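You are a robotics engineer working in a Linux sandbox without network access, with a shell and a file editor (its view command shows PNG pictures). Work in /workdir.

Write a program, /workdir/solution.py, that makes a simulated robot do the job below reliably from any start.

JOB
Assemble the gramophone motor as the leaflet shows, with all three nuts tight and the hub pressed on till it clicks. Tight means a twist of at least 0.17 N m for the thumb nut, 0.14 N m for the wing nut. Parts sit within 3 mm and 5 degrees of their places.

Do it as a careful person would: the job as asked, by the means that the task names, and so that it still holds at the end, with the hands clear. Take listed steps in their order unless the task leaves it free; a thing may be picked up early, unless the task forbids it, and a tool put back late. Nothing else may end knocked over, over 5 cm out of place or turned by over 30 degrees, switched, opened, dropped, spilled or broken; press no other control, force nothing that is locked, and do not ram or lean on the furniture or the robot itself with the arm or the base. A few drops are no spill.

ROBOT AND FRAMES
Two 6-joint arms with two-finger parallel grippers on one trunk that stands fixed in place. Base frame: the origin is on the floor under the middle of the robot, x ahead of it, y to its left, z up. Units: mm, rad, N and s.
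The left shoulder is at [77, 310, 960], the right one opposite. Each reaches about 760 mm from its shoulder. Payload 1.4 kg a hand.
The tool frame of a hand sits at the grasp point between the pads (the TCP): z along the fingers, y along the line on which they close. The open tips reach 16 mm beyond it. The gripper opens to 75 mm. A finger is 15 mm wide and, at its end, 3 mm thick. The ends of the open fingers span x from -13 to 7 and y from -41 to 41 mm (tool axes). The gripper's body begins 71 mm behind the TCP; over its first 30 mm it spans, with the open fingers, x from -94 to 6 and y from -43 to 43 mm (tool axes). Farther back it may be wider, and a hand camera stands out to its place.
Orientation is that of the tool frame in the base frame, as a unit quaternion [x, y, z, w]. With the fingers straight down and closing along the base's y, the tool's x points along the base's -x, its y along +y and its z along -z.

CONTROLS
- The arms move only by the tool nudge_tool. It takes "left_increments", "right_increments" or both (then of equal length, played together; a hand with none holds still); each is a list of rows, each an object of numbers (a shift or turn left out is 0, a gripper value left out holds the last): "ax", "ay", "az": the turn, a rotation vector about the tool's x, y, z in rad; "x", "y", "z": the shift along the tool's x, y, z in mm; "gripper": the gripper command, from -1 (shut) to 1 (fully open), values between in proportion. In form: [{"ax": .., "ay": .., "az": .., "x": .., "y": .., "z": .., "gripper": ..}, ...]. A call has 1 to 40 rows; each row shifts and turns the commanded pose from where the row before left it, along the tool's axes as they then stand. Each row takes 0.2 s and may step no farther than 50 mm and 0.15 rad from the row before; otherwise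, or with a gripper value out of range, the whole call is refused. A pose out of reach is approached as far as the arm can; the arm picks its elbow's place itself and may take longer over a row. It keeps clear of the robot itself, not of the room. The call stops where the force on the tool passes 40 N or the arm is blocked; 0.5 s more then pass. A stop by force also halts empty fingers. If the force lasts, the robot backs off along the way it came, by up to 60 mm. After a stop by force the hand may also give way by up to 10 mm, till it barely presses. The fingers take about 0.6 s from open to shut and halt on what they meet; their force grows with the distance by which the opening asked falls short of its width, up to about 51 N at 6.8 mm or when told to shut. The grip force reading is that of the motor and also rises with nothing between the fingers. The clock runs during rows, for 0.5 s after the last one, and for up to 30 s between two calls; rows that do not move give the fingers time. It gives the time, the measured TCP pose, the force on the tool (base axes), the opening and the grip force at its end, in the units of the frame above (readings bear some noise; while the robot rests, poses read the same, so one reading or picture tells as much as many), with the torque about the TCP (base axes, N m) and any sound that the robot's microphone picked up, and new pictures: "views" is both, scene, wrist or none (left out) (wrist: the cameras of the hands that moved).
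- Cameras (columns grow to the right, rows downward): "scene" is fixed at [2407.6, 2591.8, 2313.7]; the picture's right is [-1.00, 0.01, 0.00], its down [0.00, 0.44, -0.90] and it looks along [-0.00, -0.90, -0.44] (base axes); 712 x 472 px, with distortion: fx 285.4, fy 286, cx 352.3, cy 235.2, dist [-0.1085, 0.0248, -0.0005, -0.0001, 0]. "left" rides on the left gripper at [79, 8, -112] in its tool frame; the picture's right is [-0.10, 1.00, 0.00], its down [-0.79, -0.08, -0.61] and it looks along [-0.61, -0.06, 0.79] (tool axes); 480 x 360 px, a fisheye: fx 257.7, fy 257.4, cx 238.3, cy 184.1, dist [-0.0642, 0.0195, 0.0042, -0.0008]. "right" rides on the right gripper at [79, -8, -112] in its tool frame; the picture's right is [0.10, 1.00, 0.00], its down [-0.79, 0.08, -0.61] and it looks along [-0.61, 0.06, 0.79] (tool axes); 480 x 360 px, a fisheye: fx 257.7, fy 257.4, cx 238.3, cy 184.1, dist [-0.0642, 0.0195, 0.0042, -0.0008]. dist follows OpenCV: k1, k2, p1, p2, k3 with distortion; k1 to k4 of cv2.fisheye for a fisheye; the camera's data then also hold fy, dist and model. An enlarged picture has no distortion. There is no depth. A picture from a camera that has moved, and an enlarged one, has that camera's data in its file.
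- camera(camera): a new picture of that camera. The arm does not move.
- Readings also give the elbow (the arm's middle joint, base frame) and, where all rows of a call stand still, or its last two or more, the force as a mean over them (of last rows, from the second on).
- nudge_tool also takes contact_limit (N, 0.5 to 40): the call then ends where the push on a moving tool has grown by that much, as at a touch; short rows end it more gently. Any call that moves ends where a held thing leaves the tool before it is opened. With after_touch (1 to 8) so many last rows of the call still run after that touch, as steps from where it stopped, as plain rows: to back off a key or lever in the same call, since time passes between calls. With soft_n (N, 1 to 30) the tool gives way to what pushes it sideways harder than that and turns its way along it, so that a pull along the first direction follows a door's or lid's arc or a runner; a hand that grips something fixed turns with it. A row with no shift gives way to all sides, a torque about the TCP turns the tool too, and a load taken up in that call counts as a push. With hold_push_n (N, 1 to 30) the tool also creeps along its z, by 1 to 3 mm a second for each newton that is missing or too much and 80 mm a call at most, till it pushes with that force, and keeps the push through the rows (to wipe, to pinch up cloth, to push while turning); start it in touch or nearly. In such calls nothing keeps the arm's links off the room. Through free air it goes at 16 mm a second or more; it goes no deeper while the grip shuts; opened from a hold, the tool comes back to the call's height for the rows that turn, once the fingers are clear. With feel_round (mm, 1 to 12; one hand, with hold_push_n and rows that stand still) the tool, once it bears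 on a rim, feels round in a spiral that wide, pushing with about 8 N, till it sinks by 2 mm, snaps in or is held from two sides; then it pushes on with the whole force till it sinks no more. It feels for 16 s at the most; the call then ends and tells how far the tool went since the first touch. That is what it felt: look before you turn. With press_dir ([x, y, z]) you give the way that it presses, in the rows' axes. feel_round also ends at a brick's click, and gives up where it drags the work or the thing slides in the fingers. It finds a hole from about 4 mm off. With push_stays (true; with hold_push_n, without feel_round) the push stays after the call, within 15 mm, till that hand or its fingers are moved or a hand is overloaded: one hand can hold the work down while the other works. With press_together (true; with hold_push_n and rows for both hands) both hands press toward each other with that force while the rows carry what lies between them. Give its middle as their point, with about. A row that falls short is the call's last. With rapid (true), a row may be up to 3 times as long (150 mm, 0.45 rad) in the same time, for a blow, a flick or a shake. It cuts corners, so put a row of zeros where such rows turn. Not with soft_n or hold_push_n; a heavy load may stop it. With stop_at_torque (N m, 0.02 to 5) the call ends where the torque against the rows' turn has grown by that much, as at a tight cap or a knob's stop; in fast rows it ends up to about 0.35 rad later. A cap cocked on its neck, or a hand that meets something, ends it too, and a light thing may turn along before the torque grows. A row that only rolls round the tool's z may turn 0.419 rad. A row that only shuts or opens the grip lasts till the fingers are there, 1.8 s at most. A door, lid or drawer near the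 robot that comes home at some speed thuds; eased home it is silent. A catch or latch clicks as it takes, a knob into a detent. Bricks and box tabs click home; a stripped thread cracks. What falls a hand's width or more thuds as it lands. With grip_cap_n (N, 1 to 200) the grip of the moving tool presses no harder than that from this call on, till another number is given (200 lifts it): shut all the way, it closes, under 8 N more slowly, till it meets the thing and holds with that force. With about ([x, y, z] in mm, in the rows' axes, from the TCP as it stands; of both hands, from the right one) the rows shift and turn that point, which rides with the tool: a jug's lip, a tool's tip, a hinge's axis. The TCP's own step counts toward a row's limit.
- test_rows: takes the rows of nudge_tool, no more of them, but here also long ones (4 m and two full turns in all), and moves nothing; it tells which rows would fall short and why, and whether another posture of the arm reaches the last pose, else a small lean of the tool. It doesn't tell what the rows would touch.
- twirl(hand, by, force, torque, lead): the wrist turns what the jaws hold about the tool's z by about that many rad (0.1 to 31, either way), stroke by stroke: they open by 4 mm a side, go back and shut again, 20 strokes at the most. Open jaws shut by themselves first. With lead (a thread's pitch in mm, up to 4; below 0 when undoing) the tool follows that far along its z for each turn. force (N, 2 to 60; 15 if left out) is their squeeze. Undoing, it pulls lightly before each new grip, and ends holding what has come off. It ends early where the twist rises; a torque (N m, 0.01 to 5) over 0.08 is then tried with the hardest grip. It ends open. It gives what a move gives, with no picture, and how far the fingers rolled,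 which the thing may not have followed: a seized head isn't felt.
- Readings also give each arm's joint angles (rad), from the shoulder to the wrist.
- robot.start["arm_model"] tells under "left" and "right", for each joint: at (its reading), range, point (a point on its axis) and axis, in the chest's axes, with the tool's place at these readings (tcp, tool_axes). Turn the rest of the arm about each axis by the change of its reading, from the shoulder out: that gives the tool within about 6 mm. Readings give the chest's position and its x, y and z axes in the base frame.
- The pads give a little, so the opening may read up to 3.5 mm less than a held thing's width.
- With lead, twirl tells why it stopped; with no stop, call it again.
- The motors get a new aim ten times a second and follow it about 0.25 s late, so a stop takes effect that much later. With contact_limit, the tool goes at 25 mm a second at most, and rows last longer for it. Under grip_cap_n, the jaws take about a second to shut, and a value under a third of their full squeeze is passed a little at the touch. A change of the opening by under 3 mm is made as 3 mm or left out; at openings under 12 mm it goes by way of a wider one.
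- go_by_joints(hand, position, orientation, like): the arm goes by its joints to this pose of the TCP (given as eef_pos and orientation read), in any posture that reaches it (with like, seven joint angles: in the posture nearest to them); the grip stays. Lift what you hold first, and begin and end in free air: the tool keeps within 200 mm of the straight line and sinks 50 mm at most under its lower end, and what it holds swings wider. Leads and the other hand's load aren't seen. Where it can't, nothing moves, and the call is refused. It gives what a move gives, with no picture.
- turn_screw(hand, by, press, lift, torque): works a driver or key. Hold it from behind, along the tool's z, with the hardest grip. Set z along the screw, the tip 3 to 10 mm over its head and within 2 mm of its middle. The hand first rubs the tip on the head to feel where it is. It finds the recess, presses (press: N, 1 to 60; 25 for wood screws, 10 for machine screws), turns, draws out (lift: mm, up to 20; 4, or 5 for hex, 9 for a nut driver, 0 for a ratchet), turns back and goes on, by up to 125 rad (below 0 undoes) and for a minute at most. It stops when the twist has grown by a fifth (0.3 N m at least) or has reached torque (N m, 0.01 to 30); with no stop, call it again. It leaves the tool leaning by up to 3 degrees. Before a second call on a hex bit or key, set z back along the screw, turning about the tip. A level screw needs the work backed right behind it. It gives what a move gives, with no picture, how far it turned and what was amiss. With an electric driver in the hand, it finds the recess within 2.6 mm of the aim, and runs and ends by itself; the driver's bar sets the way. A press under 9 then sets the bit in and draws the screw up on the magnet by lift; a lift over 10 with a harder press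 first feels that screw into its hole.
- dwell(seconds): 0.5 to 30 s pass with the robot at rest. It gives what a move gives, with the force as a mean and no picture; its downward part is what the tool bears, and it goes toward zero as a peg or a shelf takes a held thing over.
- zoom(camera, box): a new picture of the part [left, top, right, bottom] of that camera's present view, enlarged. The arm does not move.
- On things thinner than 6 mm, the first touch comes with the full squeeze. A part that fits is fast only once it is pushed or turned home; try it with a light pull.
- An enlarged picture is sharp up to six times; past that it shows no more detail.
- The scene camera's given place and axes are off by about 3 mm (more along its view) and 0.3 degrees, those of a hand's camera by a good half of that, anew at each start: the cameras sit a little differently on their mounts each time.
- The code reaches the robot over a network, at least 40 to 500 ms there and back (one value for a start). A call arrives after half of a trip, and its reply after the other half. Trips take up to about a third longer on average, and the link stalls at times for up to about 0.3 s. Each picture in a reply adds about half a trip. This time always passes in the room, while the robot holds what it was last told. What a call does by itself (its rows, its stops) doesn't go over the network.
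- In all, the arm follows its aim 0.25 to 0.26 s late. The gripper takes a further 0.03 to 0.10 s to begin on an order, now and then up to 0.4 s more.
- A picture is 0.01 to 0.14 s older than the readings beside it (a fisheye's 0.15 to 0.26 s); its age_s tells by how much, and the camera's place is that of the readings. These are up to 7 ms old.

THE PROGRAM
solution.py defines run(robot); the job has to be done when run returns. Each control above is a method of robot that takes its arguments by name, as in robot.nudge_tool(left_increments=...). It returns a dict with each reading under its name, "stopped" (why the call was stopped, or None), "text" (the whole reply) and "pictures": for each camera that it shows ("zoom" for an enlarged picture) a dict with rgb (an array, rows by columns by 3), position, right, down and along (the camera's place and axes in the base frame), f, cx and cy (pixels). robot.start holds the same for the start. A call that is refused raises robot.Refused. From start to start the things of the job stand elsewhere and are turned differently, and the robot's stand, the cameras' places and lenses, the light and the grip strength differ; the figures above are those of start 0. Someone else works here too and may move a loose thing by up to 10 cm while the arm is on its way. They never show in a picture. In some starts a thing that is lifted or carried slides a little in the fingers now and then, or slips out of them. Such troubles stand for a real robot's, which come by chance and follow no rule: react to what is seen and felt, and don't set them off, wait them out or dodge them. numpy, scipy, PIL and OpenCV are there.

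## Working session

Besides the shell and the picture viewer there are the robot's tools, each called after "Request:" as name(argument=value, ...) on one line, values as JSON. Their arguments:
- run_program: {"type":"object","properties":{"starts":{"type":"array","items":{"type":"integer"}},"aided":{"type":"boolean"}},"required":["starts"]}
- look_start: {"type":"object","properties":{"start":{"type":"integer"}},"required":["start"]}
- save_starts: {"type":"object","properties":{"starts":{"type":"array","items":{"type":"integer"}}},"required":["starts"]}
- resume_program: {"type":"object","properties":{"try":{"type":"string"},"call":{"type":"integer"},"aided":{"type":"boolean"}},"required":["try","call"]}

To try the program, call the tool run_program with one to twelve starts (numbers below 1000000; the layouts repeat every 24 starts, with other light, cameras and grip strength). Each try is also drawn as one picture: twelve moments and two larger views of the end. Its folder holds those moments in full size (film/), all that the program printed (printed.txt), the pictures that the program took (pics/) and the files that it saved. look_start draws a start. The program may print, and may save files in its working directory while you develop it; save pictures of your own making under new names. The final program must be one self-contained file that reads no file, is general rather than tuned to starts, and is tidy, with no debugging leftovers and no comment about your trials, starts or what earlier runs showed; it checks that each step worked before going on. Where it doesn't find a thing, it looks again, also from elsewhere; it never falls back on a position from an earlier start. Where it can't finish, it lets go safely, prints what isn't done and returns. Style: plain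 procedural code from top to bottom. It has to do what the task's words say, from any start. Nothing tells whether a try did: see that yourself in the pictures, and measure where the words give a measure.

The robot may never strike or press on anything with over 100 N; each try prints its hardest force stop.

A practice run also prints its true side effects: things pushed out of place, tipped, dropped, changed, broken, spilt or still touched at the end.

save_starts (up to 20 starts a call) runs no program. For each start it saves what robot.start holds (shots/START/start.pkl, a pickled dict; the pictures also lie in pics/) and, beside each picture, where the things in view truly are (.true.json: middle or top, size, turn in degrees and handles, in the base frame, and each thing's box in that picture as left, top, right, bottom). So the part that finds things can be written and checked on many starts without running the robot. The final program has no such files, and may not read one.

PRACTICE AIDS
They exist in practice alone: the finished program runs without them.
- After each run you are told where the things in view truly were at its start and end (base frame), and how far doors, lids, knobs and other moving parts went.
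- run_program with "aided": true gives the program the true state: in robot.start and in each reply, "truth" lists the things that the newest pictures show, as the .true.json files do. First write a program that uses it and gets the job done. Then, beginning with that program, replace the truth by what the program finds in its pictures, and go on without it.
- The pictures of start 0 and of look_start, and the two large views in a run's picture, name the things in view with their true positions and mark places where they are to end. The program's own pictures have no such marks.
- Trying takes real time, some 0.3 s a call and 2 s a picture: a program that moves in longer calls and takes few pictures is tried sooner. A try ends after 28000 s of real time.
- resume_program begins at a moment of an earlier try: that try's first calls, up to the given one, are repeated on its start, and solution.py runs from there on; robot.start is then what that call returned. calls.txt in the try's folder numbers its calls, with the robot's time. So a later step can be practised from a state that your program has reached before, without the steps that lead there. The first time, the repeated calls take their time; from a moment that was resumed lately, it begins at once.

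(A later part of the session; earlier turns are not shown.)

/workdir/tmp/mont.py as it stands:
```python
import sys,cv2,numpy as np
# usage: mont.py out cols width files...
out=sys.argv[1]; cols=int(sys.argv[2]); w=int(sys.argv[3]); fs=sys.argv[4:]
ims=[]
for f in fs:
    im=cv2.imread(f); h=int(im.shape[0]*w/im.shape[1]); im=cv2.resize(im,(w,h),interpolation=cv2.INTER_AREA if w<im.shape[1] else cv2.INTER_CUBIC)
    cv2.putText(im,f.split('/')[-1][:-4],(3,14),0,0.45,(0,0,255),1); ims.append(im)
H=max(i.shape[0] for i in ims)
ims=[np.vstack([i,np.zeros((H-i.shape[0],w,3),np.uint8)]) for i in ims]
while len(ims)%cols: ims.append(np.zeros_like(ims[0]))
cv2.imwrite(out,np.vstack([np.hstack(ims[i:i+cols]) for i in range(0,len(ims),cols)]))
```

```bash
cd /workdir && cat src/40_arm.py
```

```text
# ---------------------------------------------------------------- the hands

FULL_GAP = 75.0
FINGER = [(16, -6.5, 3), (-12, -32, 8), (-40, -67, 20), (-48, -88, 24), (-57, -88, 26)]   # z, back x, thickness
FINGER_FRONT = 6.0


class Stuck(Exception):
    """The job cannot be carried on."""


def finger_slice(z, back, thickness, gap, side):
    return oblong(back, FINGER_FRONT, side * gap / 2, side * (gap / 2 + thickness), z)


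def make_hand(gap):
    """The hand as its own camera sees it, in the tool's frame; its edges are the fingers' outlines."""
    m = solid()
    for side in (1, -1):
        slices = [finger_slice(z, back - 1, thickness + 1.5, gap - 0.6, side) for z, back, thickness in FINGER]
        add_hull(m, 'dark', np.vstack(slices[:2]))
        add_hull(m, 'dark', np.vstack(slices[1:]))
    add_hull(m, 'dark', np.vstack([oblong(-94, 8, -70, 70, z) for z in (-56, -200)]))
    return m


def make_finger_outlines(gap):
    m = solid()
    inner = [(6, 0.3, 16), (-6.5, 0.3, 16), (-32, 1.5, -12), (-50, 3.4, -28.6)]
    outer = [(6, 3.0, 15), (6, 8.0, -12), (6, 13.6, -25), (6, 19.75, -40)]
    for side in (1, -1):
        for line, way in ((inner, -side), (outer, side)):
            points = (np.array(line) + [0, gap / 2, 0]) * [1, side, 1]
            m.lumps.append((points, 'dark'))
                add_line(m, a, b, (1, 0, 0), (1, 0, 0), bright=(0, way, 0))
    return m


def hand_points(gap):
    """Points all over the side of the hand that faces the work, in the tool's frame."""
    z, back, thickness = np.array(FINGER)[::-1].T
    points = []
    for level in np.r_[16:-12:-2.0, -12:-58:-4.0]:
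        corners = finger_slice(level, np.interp(level, z, back), np.interp(level, z, thickness), gap, 1)
        for a, b in zip(corners, np.roll(corners, -1, 0)):
            points.append(np.linspace(a, b, int(np.linalg.norm(b - a) / 3.5) + 1, endpoint=False))
    points = np.vstack(points)
    body = np.mgrid[-94:7:6.25, 0:max(52, gap / 2 + 28):6, -60:-90:-29].reshape(3, -1).T
    camera = np.mgrid[10:104:13, 0:33:8, -100:-140:-39].reshape(3, -1).T
    wrist = np.mgrid[-80:-7:18, 0:37:18, -110:-231:-40].reshape(3, -1).T
    points = np.vstack([points, body, camera, wrist])
    return np.vstack([points, points * [1, -1, 1]])


def reading_pose(hand):
    return pose(Rotation.from_quat(job.reading[hand + '_orientation']).as_matrix(), job.reading[hand + '_eef_pos'])


def reading_joints(hand):
    return np.delete(np.array(job.reading[hand + '_joint angles'], float), 2)


def gap_of(hand):
    return job.reading[hand + '_finger_gap']


def camera_pose(picture):
    u, _, vt = np.linalg.svd(np.array([picture['right'], picture['down'], picture['along']], float).T)
    return pose(u @ vt, picture['position'])


# ---------------------------------------------------------------- where the hands truly are
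# The motors' readings are off by degrees. Every sight of the bed goes into one estimate of the
# robot's place and, for each arm, of its joints' offsets and sag, its shoulder and its camera.

OFFSET, SAG, SHOULDER, MOUNT = slice(0, 6), slice(6, 12), slice(12, 18), slice(18, 24)
BASE_SPREAD = np.r_[200, 200, 50, 0.04, 0.04, 0.3]
ARM_SPREAD = np.r_[0.015, 0.02, 0.02, 0.04, 0.04, 0.05, 1e-4, 0.01, 0.01, 0.01, 0.01, 1e-4,
                   1.5, 1.5, 1.5, 0.003, 0.003, 0.003, 0.4, 0.4, 0.4, 0.004, 0.004, 0.004]
ARM_SHARE = {'left': np.r_[0:6, 6:30], 'right': np.r_[0:6, 30:54]}
SIGHT_NOISE = np.diag(np.square([0.6, 0.6, 0.6, 0.002, 0.002, 0.004]))


def joint_errors(q, errors):
    a, b, c = q[1], q[1] + q[2] - ELBOW_BEND, q[1] + q[2] + q[3]
    levers = np.array([0, np.sin(a) + np.sin(b) - 1, np.sin(b) - 1, np.sin(c), np.cos(c) * np.cos(q[4]), 0])
    return errors[OFFSET] + errors[SAG] * levers


def arm_base(hand, x):
    """The frame of an arm's readings in the bed's frame."""
    return twist(x[:6]) @ job.first_guess @ twist(x[6:][SHOULDER], shoulder(hand))


def true_pose(hand, q, x):
    return arm_base(hand, x) @ forward(hand, q + joint_errors(q, x[6:]))


def true_camera(hand, q, x):
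    return true_pose(hand, q, x) @ twist(x[6:][MOUNT]) @ job.mounts[hand]


def estimate(hand):
    return job.errors[ARM_SHARE[hand]]


def tool_pose(hand):
    return true_pose(hand, reading_joints(hand), estimate(hand))


def mount_of(hand):
    return twist(estimate(hand)[6:][MOUNT]) @ job.mounts[hand]


def joints_for(hand, T):
    """The joint readings at which the tool is truly at T, or None."""
    q = backward(hand, inv(job.bases[hand]) @ T)
    if q is None:
        return None
    errors = estimate(hand)[6:]
    return q - joint_errors(q - errors[OFFSET], errors)


def room_in_joints(q):
    """How far the joints are from their limits; a nearly straight elbow counts as a limit."""
    if q is None:
        return -1.0
    return min((q - JOINT_LOW).min(), (JOINT_HIGH - q).min(), (q[2] - ELBOW_BEND - 0.2) / 3)


def update_estimate(rounds):
    belief = 1 / np.r_[BASE_SPREAD, ARM_SPREAD, ARM_SPREAD] ** 2
    for _ in range(rounds):
        info, pull = np.diag(belief), -belief * job.errors
        for hand, q, camera, pivot, weight in job.sights:
            x = estimate(hand)
            miss = untwist(true_camera(hand, q, x) @ inv(camera), pivot)
            J = np.array([untwist(true_camera(hand, q, x + dx) @ inv(camera), pivot) - miss
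                          for dx in 1e-5 * np.eye(len(x))]).T / 1e-5
            weight = weight / max(1.0, np.sqrt(miss @ weight @ miss) / 4)
            info[np.ix_(ARM_SHARE[hand], ARM_SHARE[hand])] += J.T @ weight @ J
            pull[ARM_SHARE[hand]] -= J.T @ weight @ miss
        job.errors = job.errors + np.linalg.solve(info, pull)
    job.bases = {hand: arm_base(hand, estimate(hand)) for hand in HANDS}


def note_sight(view, bed_fit, rounds=1):
    """Takes in where a picture showed the bed."""
    weight = np.linalg.inv(np.linalg.inv(bed_fit.info / 10 + 1e-6 * np.eye(6)) + SIGHT_NOISE)
    back = inv(bed_fit.pose)
    job.sights.append((view.hand, view.joints, back @ view.camera, apply(back, bed_fit.pivot), weight))
    update_estimate(rounds)


# ---------------------------------------------------------------- pictures

def hand_view(hand, rgb, f, centre):
    view = make_view(rgb, f, centre, tool_pose(hand) @ mount_of(hand))
    view.hand, view.joints, view.tool = hand, reading_joints(hand), tool_pose(hand)
    view.blockers = [(make_hand(gap_of(hand)), view.tool)]
    return view


def in_tool_frame(view):
    back = inv(view.tool)
    return SimpleNamespace(**{**vars(view), 'camera': back @ view.camera,
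                              'blockers': [(m, back @ T) for m, T in view.blockers]})


def fisheye_pixels(hand, directions):
    lens = job.robot.start['pictures'][hand]
    off_axis = np.hypot(directions[..., 0], directions[..., 1]) + 1e-9
    angle = np.arctan2(off_axis, directions[..., 2])
    bent = angle * np.polyval([*lens['dist'][3::-1], 1], angle ** 2)
    return (bent / off_axis)[..., None] * directions[..., :2] * lens['f'] + [lens['cx'], lens['cy']]


def wide_look(hand):
    """The whole picture of a hand's camera, straightened."""
    picture = job.robot.camera(camera=hand)['pictures'][hand]
    f, centre = 330.0, (560.0, 300.0)
    u, v = np.meshgrid(np.arange(1120.0), np.arange(520.0))
    source = fisheye_pixels(hand, np.dstack([u - centre[0], v - centre[1], np.full(u.shape, f)]))
    rgb = cv2.remap(picture['rgb'], source.astype(np.float32), None, cv2.INTER_CUBIC, borderMode=cv2.BORDER_REPLICATE)
    return hand_view(hand, rgb, f, centre)


def look(hand, point, width):
    """An enlarged picture, about width mm across, around a point."""
    target = apply(inv(tool_pose(hand) @ mount_of(hand)), point)
    half = np.clip(130 * width / np.linalg.norm(target), 35, 150)
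    u, v = np.clip(fisheye_pixels(hand, target), half, np.array([480, 360]) - half)
    box = [int(round(edge)) for edge in (u - half, v - half, u + half, v + half)]
    picture = job.robot.zoom(camera=hand, box=box)['pictures']['zoom']
    return hand_view(hand, picture['rgb'], picture['f'], (picture['cx'], picture['cy']))


# ---------------------------------------------------------------- keeping clear of things

CELL, CORNER, CELLS = 1.5, np.array([-330.0, -750.0]), (570, 1000)


def cells_of(points):
    return np.clip(np.round((points[..., :2] - CORNER) / CELL).astype(int), 0, np.array(CELLS) - 1)


def standing_things(without=()):
    """All things whose place is known, as (solid, pose)."""
    return [(thing.solid, thing.pose) for name, thing in job.things.items()
            if thing.pose is not None and name not in without]


def relief(things, margin):
    """A map of how high the things rise, widened by the margin."""
    heights = np.full(CELLS, TABLE_TOP, np.float32)
    lumps = [apply(T, corners) for m, T in things for corners, _ in m.lumps]
    for corners in sorted(lumps, key=lambda corners: corners[:, 2].max()):
        rim = cv2.convexHull(np.round((corners[:, 1::-1] - CORNER[::-1]) / CELL * 8).astype(np.int32))
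        cv2.fillConvexPoly(heights, rim, float(corners[:, 2].max()), cv2.LINE_8, 3)
    size = 2 * int(round(margin / CELL)) + 1
    return cv2.dilate(heights, cv2.getStructuringElement(cv2.MORPH_ELLIPSE, (size, size)))


def clearance(heights, points):
    i, j = cells_of(points).T
    return (points[:, 2] - heights[i, j]).min()


def near_trunk(hand, points):
    x, y, _ = apply(inv(job.bases[hand]), points).T
    return ((x < 170) & (abs(y) < 240)).any()


# ---------------------------------------------------------------- moving

def row_between(A, B):
    step = untwist(inv(A) @ B)
    return dict(zip(('x', 'y', 'z', 'ax', 'ay', 'az'), map(float, step)))


def blend(A, B, share):
    turn = rotvec(A[:3, :3].T @ B[:3, :3])
    return pose(A[:3, :3] @ rot(share * turn), A[:3, 3] + share * (B[:3, 3] - A[:3, 3]))


def paced(poses, stride):
    """Poses along a path, at most stride mm and a row's turn apart, closer at both ends."""
    steps = np.array([untwist(inv(A) @ B) for A, B in zip(poses, poses[1:])])
    lengths = np.maximum(np.linalg.norm(steps[:, :3], axis=1) / stride, np.linalg.norm(steps[:, 3:], axis=1) / 0.145)
    marks = np.r_[0, np.cumsum(lengths + 1e-9)]
    count = int(np.ceil(marks[-1] + 1))
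    paces = np.ones(count)
    paces[[0, -1]] = 0.5
    places = np.interp(np.cumsum(paces) / paces.sum() * marks[-1], marks, np.arange(len(marks)))
    starts = np.minimum(places.astype(int), len(poses) - 2)
    return [blend(poses[i], poses[i + 1], place - i) for i, place in zip(starts, places)]


def send(hand, aims, gap=None, **options):
    """Leads the commanded pose through the aims, in the robot's frame. Gives why it stopped, or None."""
    for first in range(0, len(aims), 40):
        batch = [job.aims[hand]] + aims[first:first + 40]
        rows = [row_between(A, B) for A, B in zip(batch, batch[1:])]
        if gap is not None:
            rows[0]['gripper'] = float(np.clip(2 * gap / FULL_GAP - 1, -1, 1))
        job.reading = job.robot.nudge_tool(**{hand + '_increments': rows}, **options)
        job.aims[hand] = batch[-1]
        if job.reading['stopped']:
            job.aims[hand] = reading_pose(hand)
            return job.reading['stopped']
    return None


def aim_for(hand, T):
    q = joints_for(hand, T)
    if q is None:
        raise Stuck(f'the {hand} arm does not reach far enough')
    return forward(hand, q)


def glide(hand, poses, stride=45.0, gap=None, **options):
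    """Takes the tool along straight lines through poses in the bed's frame."""
    return send(hand, paced([job.aims[hand]] + [aim_for(hand, T) for T in poses], stride), gap, **options)


def drawn_in(hand, T):
    """The pose, moved toward the shoulder till the arm reaches it."""
    inward = unit((apply(job.bases[hand], shoulder(hand)) - T[:3, 3]) * [1, 1, 0])
    for distance in range(0, 200, 5):
        nearer = pose(p=distance * inward) @ T
        if room_in_joints(joints_for(hand, nearer)) > 0:
            return nearer
    return T


def route(hand, start, goal, points, heights, headroom=18.0):
    """Poses from start to goal: even in the joints, and arched over whatever stands between."""
    q0, q1 = joints_for(hand, start), joints_for(hand, goal)
    count = int(max(np.linalg.norm(goal[:3, 3] - start[:3, 3]) / 15, abs(q1 - q0).max() / 0.1)) + 2
    poses = [true_pose(hand, q, estimate(hand)) for q in np.linspace(q0, q1, count)]
    for _ in range(3):
        levels = np.array([T[2, 3] + max(0, headroom - clearance(heights, apply(T, points))) for T in poses])
        arch = np.minimum(np.maximum.accumulate(levels), np.maximum.accumulate(levels[::-1])[::-1])
        arch = np.max([level - 12 * abs(np.arange(count) - i) for i, level in enumerate(arch)], axis=0)
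        poses = [drawn_in(hand, shift(0, 0, level - T[2, 3]) @ T) for T, level in zip(poses, arch)]
    return poses + [goal]


def carried_points(hand):
    points = hand_points(gap_of(hand))
    if job.held is not None and job.held.hand == hand:
        skin = job.things[job.held.name].solid.edges[::6, POINT]
        points = np.vstack([points, apply(job.held.pose, skin), apply(job.held.pose, corners_of(job.things[job.held.name].solid))])
    return points


def travel(hand, goal, gap=None):
    """Takes the hand over all things to a pose, after getting the other hand out of the way."""
    for other in HANDS:
        if other != hand and not job.parked[other]:
            park(other)
    job.parked[hand] = False
    points = np.vstack([carried_points(hand), hand_points(gap_of(hand) if gap is None else gap)])
    poses = route(hand, tool_pose(hand), goal, points, relief(standing_things(), 15))
    return glide(hand, poses, 45.0 if job.held is None else 30.0, gap)


def park(hand):
    job.parked[hand] = True
    goal = job.bases[hand] @ pose(downward(0, 0), (260, 420 * HANDS[hand], 990))
    glide(hand, route(hand, tool_pose(hand), goal, carried_points(hand), relief(standing_things(), 15)))
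```

```bash
cd /workdir && cat src/50_survey.py src/devhook.py src/exp5.py tmp/dev.py
```

```text
# ---------------------------------------------------------------- getting to know the bench

def assembly():
    """The bed with what has been built on it."""
    return joined([(thing.solid, thing.pose) for thing in job.things.values() if thing.fixed])


def best_fit(views, m, poses, spread, **options):
    return max((fit(views, m, T, spread, **options) for T in poses), key=lambda result: result.score)


def fit_fingers(hand):
    """Finds how the camera sits on the hand, from where it sees the open fingers."""
    view = in_tool_frame(look(hand, apply(tool_pose(hand), (0, 0, -4)), 135))
    view.blockers = []
    outlines, eye = make_finger_outlines(gap_of(hand)), view.camera[:3, 3]
    result = fit([view], outlines, sweep(view, outlines, [np.eye(4)], 7, 0.5)[0], (2, 2, 2, 0.003, 0.003, 0.003),
                 pivot=eye, search=1.5, prior=np.eye(4))
    if result.score > 0.5:
        job.mounts[hand] = inv(result.pose) @ job.mounts[hand]
    return result.score > 0.5


def sight_bed(hand, doubt):
    """Looks at the bed from where the hand is; doubt is how many mm it may seem to be off."""
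    bed, middle = assembly(), np.array([0.0, 0.0, 30.0])
    view = look(hand, middle, 270 + doubt)
    eye, turn = view.camera[:3, 3], doubt / 400
    guesses = [twist(np.r_[unit(middle - eye) * depth, 0, 0, yaw], middle)
               for depth in np.linspace(-1, 1, 3) * doubt / 3 for yaw in np.linspace(-turn, turn, 5)]
    result = best_fit([view], bed, sweep(view, bed, guesses, doubt + 3, 1.2)[:3], (20, 20, 20, 0.1, 0.1, 0.1),
                      pivot=middle, search=2.5)
    result = fit([view], bed, result.pose, (20, 20, 20, 0.1, 0.1, 0.1), pivot=middle, search=1.5)
    if result.score > 0.45:
        note_sight(view, result, rounds=3)
    return result.score > 0.45


def find_bed(hand):
    """Looks over the bench from one place after another till the bed is seen."""
    bed, side = assembly(), HANDS[hand]
    for x, y, yaw in ((380, 90, -0.3), (360, -10, -0.5), (380, 220, 0), (300, 90, 0), (420, 130, -1.2)):
        glide(hand, [job.bases[hand] @ pose(downward(yaw * side, 0.15), (x, y * side, 990))], gap=FULL_GAP)
        view = wide_look(hand)
        ahead = view.tool[:3, 3] * [1, 1, 0] + [60, 0, 0]
        guesses = [pose(p=ahead + [0, across, height]) @ spin(yaw)
                   for across in (-130, 0, 130) for height in (-20, 0, 20) for yaw in np.arange(-16, 17, 4) * DEG]
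        found = [sweep(view, bed, guesses[i:i + 27], 130, 2.0)[:3] for i in (0, 27, 54)]
        result = best_fit([view], bed, sum(found, []), (20, 20, 20, 0.08, 0.08, 0.08), search=5)
        if result.score > 0.35:
            before = list(job.sights), job.errors
            note_sight(view, result, rounds=4)
            if sight_bed(hand, 12) and fit_fingers(hand):
                return
            job.sights, job.errors = before
            update_estimate(0)
    raise Stuck('the motor bed was not found')


def viewpoint(hand, target, yaw, lean, distance):
    """The pose from which the camera sees the target, distance mm away and just short of the fingertips."""
    R = downward(yaw, lean)
    mount = mount_of(hand)
    return pose(R, target - R @ (mount[:3, 3] + distance * unit([0, 0, 38] - mount[:3, 3])))


def bearing(hand, point):
    x, y, _ = point - apply(job.bases[hand], shoulder(hand))
    return np.arctan2(y, x)


def calibrate(hand):
    """Looks at the bed with the wrist turned many ways, to learn the arm's errors."""
    for other in HANDS:
        if other != hand:
            park(other)
    find_bed(hand)
    middle, side, seen = np.array([0.0, 0.0, 30.0]), HANDS[hand], 0
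    for turn, lean, distance, doubt in ((50, 20, 330, 40), (90, 10, 320, 30), (45, 45, 300, 20), (0, 0, 310, 15),
                                        (-10, 40, 280, 12), (-55, 25, 290, 12), (-90, 15, 300, 12)):
        goal = viewpoint(hand, middle, bearing(hand, middle) + turn * side * DEG, lean * DEG, distance)
        travel(hand, drawn_in(hand, goal))
        seen += sight_bed(hand, doubt)
    if seen < 4:
        raise Stuck(f'the {hand} camera does not show the bed well enough')


def begin(robot):
    job.robot, job.reading, job.held = robot, robot.start, None
    job.aims = {hand: reading_pose(hand) for hand in HANDS}
    job.mounts = {hand: inv(job.aims[hand]) @ camera_pose(robot.start['pictures'][hand]) for hand in HANDS}
    job.parked = {hand: False for hand in HANDS}
    job.first_guess, job.errors, job.sights = shift(-450, 0, -750), np.zeros(54), []
    update_estimate(0)
    job.things = {'bed': SimpleNamespace(solid=make_bed(), pose=np.eye(4), fixed=True),
                  'surroundings': SimpleNamespace(solid=make_surroundings(), pose=np.eye(4), fixed=False)}


# ======== DEV HOOK ========
import pickle, time, os, sys
np.set_printoptions(precision=2, suppress=True, linewidth=200)
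DEV = SimpleNamespace(calls=0, moves=[], n=0, t0=time.time(), last=None, pics=[])
class Spy:
    def __init__(s, r): s.r = r; s.start = r.start; s.Refused = r.Refused
    def __getattr__(s, name):
        def f(**k):
            DEV.calls += 1; rep = getattr(s.r, name)(**k); DEV.last = rep
            if name not in ('zoom', 'camera', 'test_rows'):
                DEV.moves.append(dict(call=DEV.calls, name=name, args=k, rep={a: b for a, b in rep.items() if a not in ('pictures', 'truth')}))
                if rep.get('stopped'): say('STOPPED', rep['stopped'])
            return rep
        return f
def say(*a):
    print(f"[{DEV.calls} t={job.reading['clock']:.0f} r={time.time()-DEV.t0:.0f}]", *a, flush=True)
def overlay(view, items, text='', k=2, blockers=()):
    im = cv2.resize((255 * (view.rgb[:, :, ::-1] / 255.) ** 0.75).astype(np.uint8), None, fx=k, fy=k, interpolation=cv2.INTER_CUBIC)
    for i, (m, T) in enumerate(items):
        e = outline(view, m, T, [o for j, o in enumerate(items) if j != i] + list(blockers), spacing=4)
        if not len(e): continue
        for p, w in zip(in_picture(view, e, T)[0], matches(view, e, T, 1.3)[2]):
            cv2.circle(im, tuple(np.round(((p + 0.5) * k - 0.5) * 8).astype(int)), 9, (0, 255, 0) if w > 0.3 else (255, 0, 255), -1, cv2.LINE_AA, 3)
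    im = np.ascontiguousarray(im[::-1, ::-1]); DEV.n += 1
    cv2.putText(im, f'{DEV.n} c{DEV.calls} {text}', (5, 32), 0, 1.1, (0, 0, 255), 2)
    cv2.imwrite(f'ov_{DEV.n:03d}.jpg', im, [cv2.IMWRITE_JPEG_QUALITY, 80]); return DEV.n
def mm_deg(x): return np.asarray(x) * [1, 1, 1, 1 / DEG, 1 / DEG, 1 / DEG]
_note_sight = note_sight
def note_sight(view, f, rounds=1):
    n = overlay(view, [(assembly(), f.pose)], 'bed')
    _note_sight(view, f, rounds)
    h, q, cam, piv, w = job.sights[-1]
    say(f'ov{n} sight {h} score {f.score:.2f} off', mm_deg(untwist(f.pose, f.pivot)), 'resid', mm_deg(untwist(true_camera(h, q, estimate(h)) @ inv(cam), piv)))
_hand_view = hand_view
def hand_view(hand, rgb, f, centre):
    v = _hand_view(hand, rgb, f, centre)
    DEV.pics.append(dict(call=DEV.calls, hand=hand, rgb=rgb, f=f, centre=centre, camera=v.camera, tool=v.tool, joints=v.joints, gap=gap_of(hand)))
    return v
def checkpoint(tag):
    pickle.dump({k: v for k, v in vars(job).items() if k not in ('robot', 'reading')}, open(f'state_{DEV.calls:04d}_{tag}.pkl', 'wb'))
    say('checkpoint', tag)
def restore(robot, blob):
    import base64, zlib
    vars(job).update(pickle.loads(zlib.decompress(base64.b64decode(blob)))); job.robot = robot; job.reading = robot.start
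def dump():
    pickle.dump(dict(moves=DEV.moves, pics=DEV.pics), open('log.pkl', 'wb'))
def run(robot):
    restore(Spy(robot), STATE)
    try:
        h='right'
        T=pose(downward(bearing(h,np.zeros(3)),25*DEG),(0,-31,140)); travel(h,T); q=joints_for(h,T); A=forward(h,q)
        def err(): return mm_deg(untwist(reading_pose(h)@inv(A),A[:3,3]))[:3]
        def rec(tag,n=2):
            out=[err()]
            for i in range(n): job.reading=job.robot.dwell(seconds=0.5); out.append(err())
            say(tag,*out,'lag',((backward(h,job.aims[h])-backward(h,reading_pose(h)))*1000).round(0))
        rec('arrive')
        for rep in range(2):
          for d in ((0,0,8),(0,0,-8),(0,8,0),(0,-8,0)):
            glide(h,[shift(*d)@T],stride=10); glide(h,[T],stride=1.5); rec(f'slow from {d}',2 if rep==0 else 1)
        for j in range(4):
            for s in (1,1,1,1,1,-1,-1,-1,-1,-1,-1,-1,1,1):
                qa=backward(h,job.aims[h]); qa[j]+=s*(0.002 if j==0 else 0.004); send(h,[forward(h,qa)]*2)
                print('j',j,((qa-q)*1000).round(0),((backward(h,reading_pose(h))-q)*1000).round(0),((reading_joints(h)-q)*1000).round(0))
            if j==2: break
    finally:
        dump()
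import sys,pickle,time,json,glob
for _f in sorted(glob.glob('/workdir/src/[1-8][0-9]_*.py')): exec(compile(open(_f).read(),_f,'exec'))
np.set_printoptions(precision=2,suppress=True,linewidth=200)
def cam_pose(p):
    u,_,vt=np.linalg.svd(np.array([p['right'],p['down'],p['along']],float).T); return pose(u@vt,p['position'])
def rpose(r,h): return pose(Rotation.from_quat(r[h+'_orientation']).as_matrix(),r[h+'_eef_pos'])
def pview(p,cam=None): return make_view(p['rgb'],p['f'],(p['cx'],p['cy']),cam_pose(p) if cam is None else cam)
def sheet(ims,cols,out,w=None):
    w=w or ims[0].shape[1]
    ims=[cv2.resize(np.ascontiguousarray(i),(w,w*i.shape[0]//i.shape[1]),interpolation=cv2.INTER_AREA) for i in ims]
    H=max(i.shape[0] for i in ims); ims=[np.vstack([i,np.zeros((H-i.shape[0],w,3),np.uint8)]) for i in ims]
    while len(ims)%cols: ims.append(np.zeros_like(ims[0]))
    cv2.imwrite(out,np.vstack([np.hstack(ims[i:i+cols]) for i in range(0,len(ims),cols)]))
def draw(view,items,k=2,text='',gamma=0.75,blockers=()):
    im=cv2.resize((255*(view.rgb[:,:,::-1]/255.)**gamma).astype(np.uint8),None,fx=k,fy=k,interpolation=cv2.INTER_CUBIC)
    for i,(m,T) in enumerate(items):
        e=outline(view,m,T,[o for j,o in enumerate(items) if j!=i]+list(blockers),spacing=4)
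        if not len(e): continue
        uv=in_picture(view,e,T)[0]; w=matches(view,e,T,1.3)[2]
        for p,ww in zip(uv,w): cv2.circle(im,tuple(np.round(((p+0.5)*k-0.5)*8).astype(int)),8,(0,255,0) if ww>0.3 else (255,0,255),-1,cv2.LINE_AA,3)
    im=np.ascontiguousarray(im[::-1,::-1]); cv2.putText(im,text,(5,30),0,1,(0,0,255),2); return im
def bundle(build,g,free,views,Ts,widths=(5,4,3,2,1.5,1.3,1.3),gs=1.0,spread=(3,3,3,.03,.03,.03),group=None,blockers=None,pivots=None):
    """geometry fit; Ts are poses per group"""
    global steps_along
    g=dict(g); g0=dict(g); group=group or list(range(len(views))); T0=list(Ts); Ts=list(Ts); nf=len(free); orig=steps_along
    for width in widths:
        rec=[]
        def record(L): rec.append(orig(L)); return rec[-1]
        steps_along=record; m=build(g); ms=[]
        for k in free:
            it=iter(rec); steps_along=lambda L: next(it); ms.append(build({**g,k:g[k]+0.01}))
        steps_along=orig
        m.edges[:,TOOTH]=np.arange(len(m.edges))
        H=np.zeros((nf+6*len(Ts),)*2); b=np.zeros(len(H)); sc=[]
        for i,v in enumerate(views):
            T=Ts[group[i]]; e=outline(v,m,T,blockers[i] if blockers else ())
            if len(e)<5: continue
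            idx=e[:,TOOTH].astype(int); slope,r,w=matches(v,e,T,width); sc.append(w.mean()); w=w*e[:,CREASE]/(width+.5)**2
            J=np.zeros((len(e),len(H))); radial=unit(e[:,POINT]-m.edges[idx,POINT])
            for j,mm in enumerate(ms):
                d=mm.edges[idx,POINT]-m.edges[idx,POINT]+radial*(abs(mm.edges[idx,LIMB])-abs(m.edges[idx,LIMB]))[:,None]
                J[:,j]=((d@T[:3,:3].T)*slope).sum(1)/0.01
            piv=T0[group[i]][:3,3] if pivots is None else pivots[group[i]]
            J[:,nf+6*group[i]:nf+6*group[i]+6]=np.c_[slope,np.cross(apply(T,e[:,POINT])-piv,slope)]
            H+=J.T@(J*w[:,None]); b+=J.T@(w*r)
        W=np.r_[np.full(nf,1/gs**2),np.tile(1/np.square(spread),len(Ts))]
        P=[T0[i][:3,3] if pivots is None else pivots[i] for i in range(len(Ts))]
        b-=W*np.concatenate([[g[k]-g0[k] for k in free]]+[untwist(T@inv(t0),p) for T,t0,p in zip(Ts,T0,P)])
        H+=np.diag(W); x=np.linalg.solve(H,b)
        for j,k in enumerate(free): g[k]+=x[j]
        Ts=[twist(x[nf+6*i:nf+6*i+6],P[i])@T for i,T in enumerate(Ts)]
    sd=np.sqrt(np.diag(np.linalg.inv(H)))
    print(' '.join(f'{k}={g[k]:.2f}({sd[j]:.2f})' for j,k in enumerate(free)),'score',np.round(np.mean(sc),2))
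    return g,Ts
def undist(p,f=600,c=(240,240),n=480):
    u,v=np.meshgrid(np.arange(n),np.arange(n)); P=np.stack([(u-c[0])/f,(v-c[1])/f,np.ones_like(u)],-1).reshape(1,-1,3)
    K=np.array([[p['f'],0,p['cx']],[0,p['fy'],p['cy']],[0,0,1]])
    uv=cv2.fisheye.projectPoints(P,np.zeros(3),np.zeros(3),K,np.array(p['dist'][:4],float))[0].reshape(n,n,2).astype(np.float32)
    return dict(p,rgb=cv2.remap(p['rgb'],uv,None,cv2.INTER_CUBIC),f=f,cx=c[0],cy=c[1])
```

```bash
cd /workdir && ls runs runs/009_start1 runs/009_start1/* | head -80; ls tmp; cat start0/pics/000_scene.true.json 2>/dev/null | head -50; ls shots/1 shots/1/pics
```

```text
runs/009_start1/calls.txt
runs/009_start1/film.png
runs/009_start1/log.pkl
runs/009_start1/ov_001.jpg
runs/009_start1/ov_002.jpg
runs/009_start1/ov_003.jpg
runs/009_start1/ov_004.jpg
runs/009_start1/ov_005.jpg
runs/009_start1/ov_006.jpg
runs/009_start1/ov_007.jpg
runs/009_start1/ov_008.jpg
runs/009_start1/ov_009.jpg
runs/009_start1/ov_010.jpg
runs/009_start1/ov_011.jpg
runs/009_start1/ov_012.jpg
runs/009_start1/ov_013.jpg
runs/009_start1/ov_014.jpg
runs/009_start1/ov_015.jpg
runs/009_start1/ov_016.jpg
runs/009_start1/ov_017.jpg
runs/009_start1/ov_018.jpg
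runs/009_start1/ov_019.jpg
runs/009_start1/ov_020.jpg
runs/009_start1/ov_021.jpg
runs/009_start1/printed.txt
runs/009_start1/solution.py
runs/009_start1/state_0038_cal.pkl

runs:
002_start1
004_start1
005_start1
006_start1
007_start1
008_start18
008_start9
009_start1
009_start18
010_start1

runs/009_start1:
calls.txt
film
film.png
log.pkl
ov_001.jpg
ov_002.jpg
ov_003.jpg
ov_004.jpg
ov_005.jpg
ov_006.jpg
ov_007.jpg
ov_008.jpg
ov_009.jpg
ov_010.jpg
ov_011.jpg
ov_012.jpg
ov_013.jpg
ov_014.jpg
ov_015.jpg
ov_016.jpg
ov_017.jpg
ov_018.jpg
ov_019.jpg
ov_020.jpg
ov_021.jpg
pics
printed.txt
solution.py
state_0038_cal.pkl

runs/009_start1/film:
00_0s.png
01_12s.png
02_19s.png
03_34s.png
04_45s.png
05_60s.png
06_68s.png
07_79s.png
a.png
b.png
b1.py
bedfit.pkl
bp.py
cal7.pkl
dev.py
f1.py
f2.py
f3.py
g1.py
g2.py
g3.py
g4.py
g5.py
geo.py
id1.py
id2.py
k1.py
k2.py
k3.py
k4.py
k5.py
kin.pkl
l1.py
lay.py
logm.py
mont.py
p1.py
parts.pkl
pegfit.pkl
sheet.py
sheet0.png
sheet1.png
top.txt
shots/1:
pics
start.pkl

shots/1/pics:
000_left.json
000_left.png
000_left.true.json
000_right.json
000_right.png
000_right.true.json
000_scene.json
000_scene.png
000_scene.true.json
```

View /workdir/start0/pics/000_scene.png

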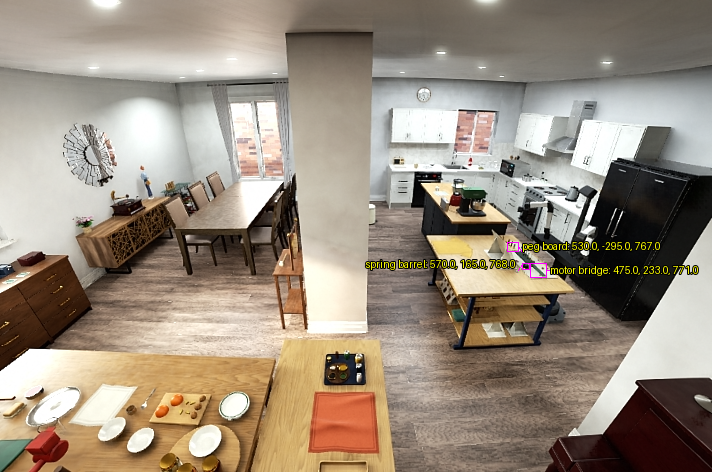

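```bash
cd /workdir && cat shots/1/pics/000_left.true.json | head -c 2500; echo; cat tmp/lay.py; python3 tmp/mont.py tmp/a.png 3 640 runs/009_start1/ov_00[2-7].jpg; cat runs/009_start1/printed.txt | head -40
```

```text
{"time_s": 0.0, "things": [{"name": "spring barrel", "centre": [664.0, 239.0, 756.0], "size": [70.0, 70.0, 32.0], "yaw": 113.0, "tilt": 0, "foot_top_z": [740.0, 772.0], "box": [181, 243, 191, 266]}, {"name": "second wheel", "centre": [570.0, -220.0, 788.0], "size": [54.0, 54.0, 56.0], "yaw": -90.0, "tilt": 0, "foot_top_z": [760.0, 816.0], "box": [18, 233, 36, 255]}, {"name": "turntable spindle", "centre": [570.0, -370.0, 805.0], "size": [42.0, 42.0, 90.0], "yaw": -90.0, "tilt": 0, "foot_top_z": [760.0, 850.0], "box": [-6, 235, 14, 263]}, {"name": "governor", "centre": [570.0, -300.0, 789.0], "size": [32.0, 32.0, 58.0], "yaw": -90.0, "tilt": 0, "foot_top_z": [760.0, 818.0], "box": [5, 233, 22, 256]}, {"name": "speed brake", "centre": [497.0, -360.0, 790.0], "size": [38.0, 23.0, 61.0], "yaw": -90.0, "tilt": 0, "foot_top_z": [760.0, 821.0], "box": [-15, 217, 2, 241]}, {"name": "pillar", "centre": [490.0, -235.0, 791.0], "size": [16.0, 16.0, 62.0], "yaw": -90.0, "tilt": 0, "foot_top_z": [760.0, 822.0], "box": [1, 214, 18, 238]}, {"name": "pillar", "centre": [490.0, -295.0, 791.0], "size": [16.0, 16.0, 62.0], "yaw": -90.0, "tilt": 0, "foot_top_z": [760.0, 822.0], "box": [-8, 216, 8, 238]}, {"name": "motor bridge", "centre": [475.0, 233.0, 771.0], "size": [232.0, 40.0, 19.0], "yaw": -90.0, "tilt": 0, "foot_top_z": [762.0, 781.0], "box": [88, 184, 201, 219]}, {"name": "pawl", "centre": [361.0, 141.0, 757.0], "size": [12.0, 26.0, 10.0], "yaw": 121.0, "tilt": 0, "foot_top_z": [752.0, 762.0], "box": [72, 150, 85, 164]}, {"name": "ratchet wheel", "centre": [558.0,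 176.0, 756.0], "size": [37.0, 37.0, 8.0], "yaw": 27.0, "tilt": 0, "foot_top_z": [752.0, 760.0]}, {"name": "thumb nut", "centre": [344.0, -198.0, 759.0], "size": [24.0, 24.0, 14.0], "yaw": -60.0, "tilt": 0, "foot_top_z": [752.0, 766.0], "box": [-12, 172, -4, 182]}, {"name": "thumb nut", "centre": [367.0, 208.0, 759.0], "size": [24.0, 24.0, 14.0], "yaw": -106.0, "tilt": 0, "foot_top_z": [752.0, 766.0], "box": [99, 146, 114, 162]}, {"name": "wing nut", "centre": [314.0, -77.0, 750.0], "size": [42.0, 16.0, 22.0], "yaw": -179.0, "tilt": 90, "foot_top_z": [734.0, 765.0], "box": [5, 146, 15, 165]}, {"name": "turntable hub", "centre": [615.0, 6.0, 768.0], "size": [48.0, 48.0, 32.0], "yaw": -164.0, "tilt": 0, "foot_top_z": [752.0, 784.0], "box": [79, 241, 95, 257]}, {"name": "bridge rest", "centre": [475.0, 233.0, 757.0], "size": [170.0, 60.0, 10.0], "yaw": -90.0, "tilt": 0, "foot_top_z": [752.0, 762.0], "box": [99,
import json,glob
for s in range(40):
    t=json.load(open(f'shots/{s}/pics/000_left.true.json'))['things']
    out=[]
    for th in t:
        if th['name'] in('second wheel','governor','pillar','bridge rest','turntable spindle','speed brake'): continue
        out.append(f"{th['name'][:5]}{th['name'][-2:]}{[int(x) for x in th['centre']]}y{int(th['yaw'])}t{th['tilt']}".replace(' ',''))
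    if s<26: print(s,' '.join(out))
[3 t=4 r=8] ov1 sight left score 0.67 off [ 17.5  -30.06  -0.41  -0.84   1.86   2.46] resid [ 0.05 -0.01  0.07  0.    0.14 -0.01]
[4 t=4 r=11] ov2 sight left score 0.74 off [ 0.22  0.38 -0.42  0.01  0.04  0.02] resid [ 0.08  0.18 -0.12  0.    0.01  0.01]
[7 t=9 r=17] ov3 sight left score 0.73 off [-1.69 -0.03  3.57 -0.41 -0.14  0.2 ] resid [-0.41  0.18  0.56 -0.07  0.4   0.19]
[9 t=12 r=21] ov4 sight left score 0.69 off [-1.82  0.29  0.19 -0.14  0.71  0.28] resid [-0.56  0.08  0.4  -0.12  0.38  0.17]
[11 t=16 r=26] ov5 sight left score 0.73 off [-1.11 -3.51  0.94 -0.39 -0.01 -0.48] resid [-0.94 -0.45  0.27 -0.04  0.01 -0.35]
[13 t=19 r=31] ov6 sight left score 0.76 off [-1.54  0.88  0.77  0.16  0.3  -0.1 ] resid [-0.8   0.32  0.75  0.08  0.17 -0.09]
[15 t=22 r=35] ov7 sight left score 0.70 off [-1.41  1.53  1.31  0.33  0.1  -0.37] resid [-0.78  0.77  0.56  0.19  0.13 -0.22]
[17 t=26 r=41] ov8 sight left score 0.75 off [ 0.79 -0.26  3.19 -0.13 -0.52  0.06] resid [ 0.26  0.35  1.46  0.01 -0.26  0.04]
[19 t=29 r=45] ov9 sight left score 0.76 off [-0.6  -0.5   0.33  0.33 -0.15 -0.02] resid [-0.34 -0.38  0.24  0.31 -0.19 -0.02]
[19 t=29 r=45] mount left [-0.44 -0.87  0.81 -0.06 -0.09  0.  ] [  78.71    6.82 -113.16]
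[22 t=36 r=55] ov10 sight right score 0.62 off [-0.84 -2.11  9.49  1.87 -0.21 -4.17] resid [-0.04 -0.07  0.16  0.12  0.09 -0.01]
[23 t=36 r=58] ov11 sight right score 0.70 off [-0.73  0.63  1.6  -0.09 -0.1  -0.2 ] resid [-0.21  0.3   0.47 -0.03 -0.04 -0.07]
[26 t=42 r=64] ov12 sight right score 0.76 off [ 0.87 -4.47  0.04  0.16 -0.4  -0.11] resid [-0.68 -0.37  0.73  0.25 -0.17  0.13]
[28 t=45 r=69] ov13 sight right score 0.75 off [-1.28 -2.16 -0.29 -0.26 -0.25 -0.35] resid [-0.18 -0.57 -0.01 -0.01 -0.25 -0.19]
[30 t=49 r=75] ov14 sight right score 0.72 off [ 0.38 -0.55  0.82  0.57 -0.59  0.22] resid [ 0.37 -0.25 -0.07  0.19 -0.31  0.18]
[32 t=53 r=80] ov15 sight right score 0.72 off [-0.04  1.12  1.3   0.01 -0.19  0.19] resid [-0.21  0.45  0.57 -0.03 -0.08  0.11]
[34 t=56 r=85] ov16 sight right score 0.64 off [ 0.06 -0.56  0.38  0.08  0.35  0.36] resid [ 0.   -0.29  0.09  0.08  0.24  0.27]
[36 t=60 r=90] ov17 sight right score 0.71 off [ 1.22  0.93 -0.27 -0.15 -0.06 -0.07] resid [ 0.59  0.46 -0.42 -0.13 -0.02 -0.05]
[38 t=63 r=94] ov18 sight right score 0.72 off [-1.04  0.16 -1.    0.15 -0.15  0.11] resid [-0.64  0.23 -0.78  0.09 -0.14  0.07]
[38 t=63 r=94] mount right [-0.65 -2.96  1.7  -0.   -0.05  0.11] [  77.89   -9.45 -109.54]
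[38 t=63 r=94] left base [-444.96   36.09 -753.49] off [ 0.42  0.57  0.79 -1.74  0.18 -2.57] sag [ 0.    0.14 -0.11  0.54 -0.36  0.  ] sh [-0.05 -1.36 -0.05  0.01 -0.05 -0.02] mount [ 0.21  0.02  0.01  0.01 -0.09  0.01]
[38 t=63 r=94] right base [-446.32   38.7  -753.27] off [ 0.24  1.25 -0.36 -0.    0.74 -4.21] sag [ 0.    0.02  0.09  0.45 -0.38  0.  ] sh [0.05 1.37 0.06 0.   0.04 0.01] mount [ 0.38  0.26 -0.06 -0.06  0.23 -0.09]
[38 t=63 r=94] resid rms [0.67 0.59 0.88 0.14 0.25 0.19]
[38 t=63 r=94] checkpoint cal
[43 t=72 r=106] arrive lag mrad [ -0.5    5.99 -13.62  11.04   2.75   3.37] err [-0.86  0.12 -0.83  0.17 -0.13  0.27]
[44 t=74 r=109] from (8, 0, 0) lag mrad [ 3.5  -8.01  3.38 -2.96  2.75  6.37] err [ 0.52 -1.4  -2.7  -0.18  0.38  0.19]
[45 t=76 r=111] from (-8, 0, 0) lag mrad [ -2.5    9.99 -12.62   5.04   2.75   1.37] err [-2.2   0.55  0.99  0.17 -0.06  0.27]
[46 t=78 r=114] from (0, 8, 0) lag mrad [-2.5  -1.01 -5.62  0.04  0.75  1.37] err [-1.96  0.28 -2.09 -0.18  0.33  0.23]
[47 t=79 r=116] from (0, -8, 0) lag mrad [ 4.5   7.99 -7.62  2.04  0.75  8.37] err [ 0.2  -2.56  1.45 -0.03 -0.19  0.21]
[48 t=81 r=118] from (0, 0, 8) lag mrad [ 3.5   5.99  5.38 -4.96  2.75  4.37] err [ 1.17 -0.88  4.06  0.24 -0.29  0.09]
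[49 t=83 r=120] from (0, 0, -8) lag mrad [ 3.5   2.99 -1.62  0.04  0.75  4.37] err [ 0.62 -1.59  0.88  0.01 -0.1   0.05]
[50 t=87 r=125] from (0, 0, 30) lag mrad [ 1.5   5.99 -1.62 -1.96  2.75  4.37] err [-0.29 -0.64  2.14  0.12 -0.09  0.2 ]
[51 t=91 r=129] from (0, 0, 30) lag mrad [ 1.5   4.99  1.38 -2.96  0.75  4.37] err [ 0.32 -0.68  2.52  0.06 -0.19  0.17]
[53 t=96 r=133] dither 0.02 lag mrad [ 3.5  -1.01 -0.62  0.04  0.75 -0.63] err [ 0.55 -1.4  -0.62  0.    0.11 -0.22]
[55 t=100 r=138] dither 0.02 lag mrad [-0.5  -2.01  5.38 -4.96 -4.25 -0.63] err [ 0.34 -0.31  0.46 -0.23 -0.03 -0.09]
[57 t=104 r=142] dither 0.012 lag mrad [ 1.5  -2.01 -5.62  5.04  2.75  4.37] err [-0.13 -0.6  -2.32 -0.01  0.16  0.2 ]
[59 t=109 r=146] dither 0.012 lag mrad [ 3.5   2.99 -8.62  5.04  4.75  4.37] err [-0.3  -1.37 -0.95  0.14  0.11  0.13]
[60 t=110 r=147] rest lag mrad [ 3.5   2.99 -8.62  5.04  4.75  4.37] err [-0.3  -1.37 -0.95  0.14  0.11  0.13]
[61 t=112 r=149] dwell lag mrad [ 3.5   2.99 -8.62  5.04  4.75  4.37] err [-0.3  -1.37 -0.95  0.14  0.11  0.13]
[62 t=113 r=150] rest lag mrad [ 3.5   2.99 -8.62  5.04  4.75  4.37] err [-0.3  -1.37 -0.95  0.14  0.11  0.13]
```

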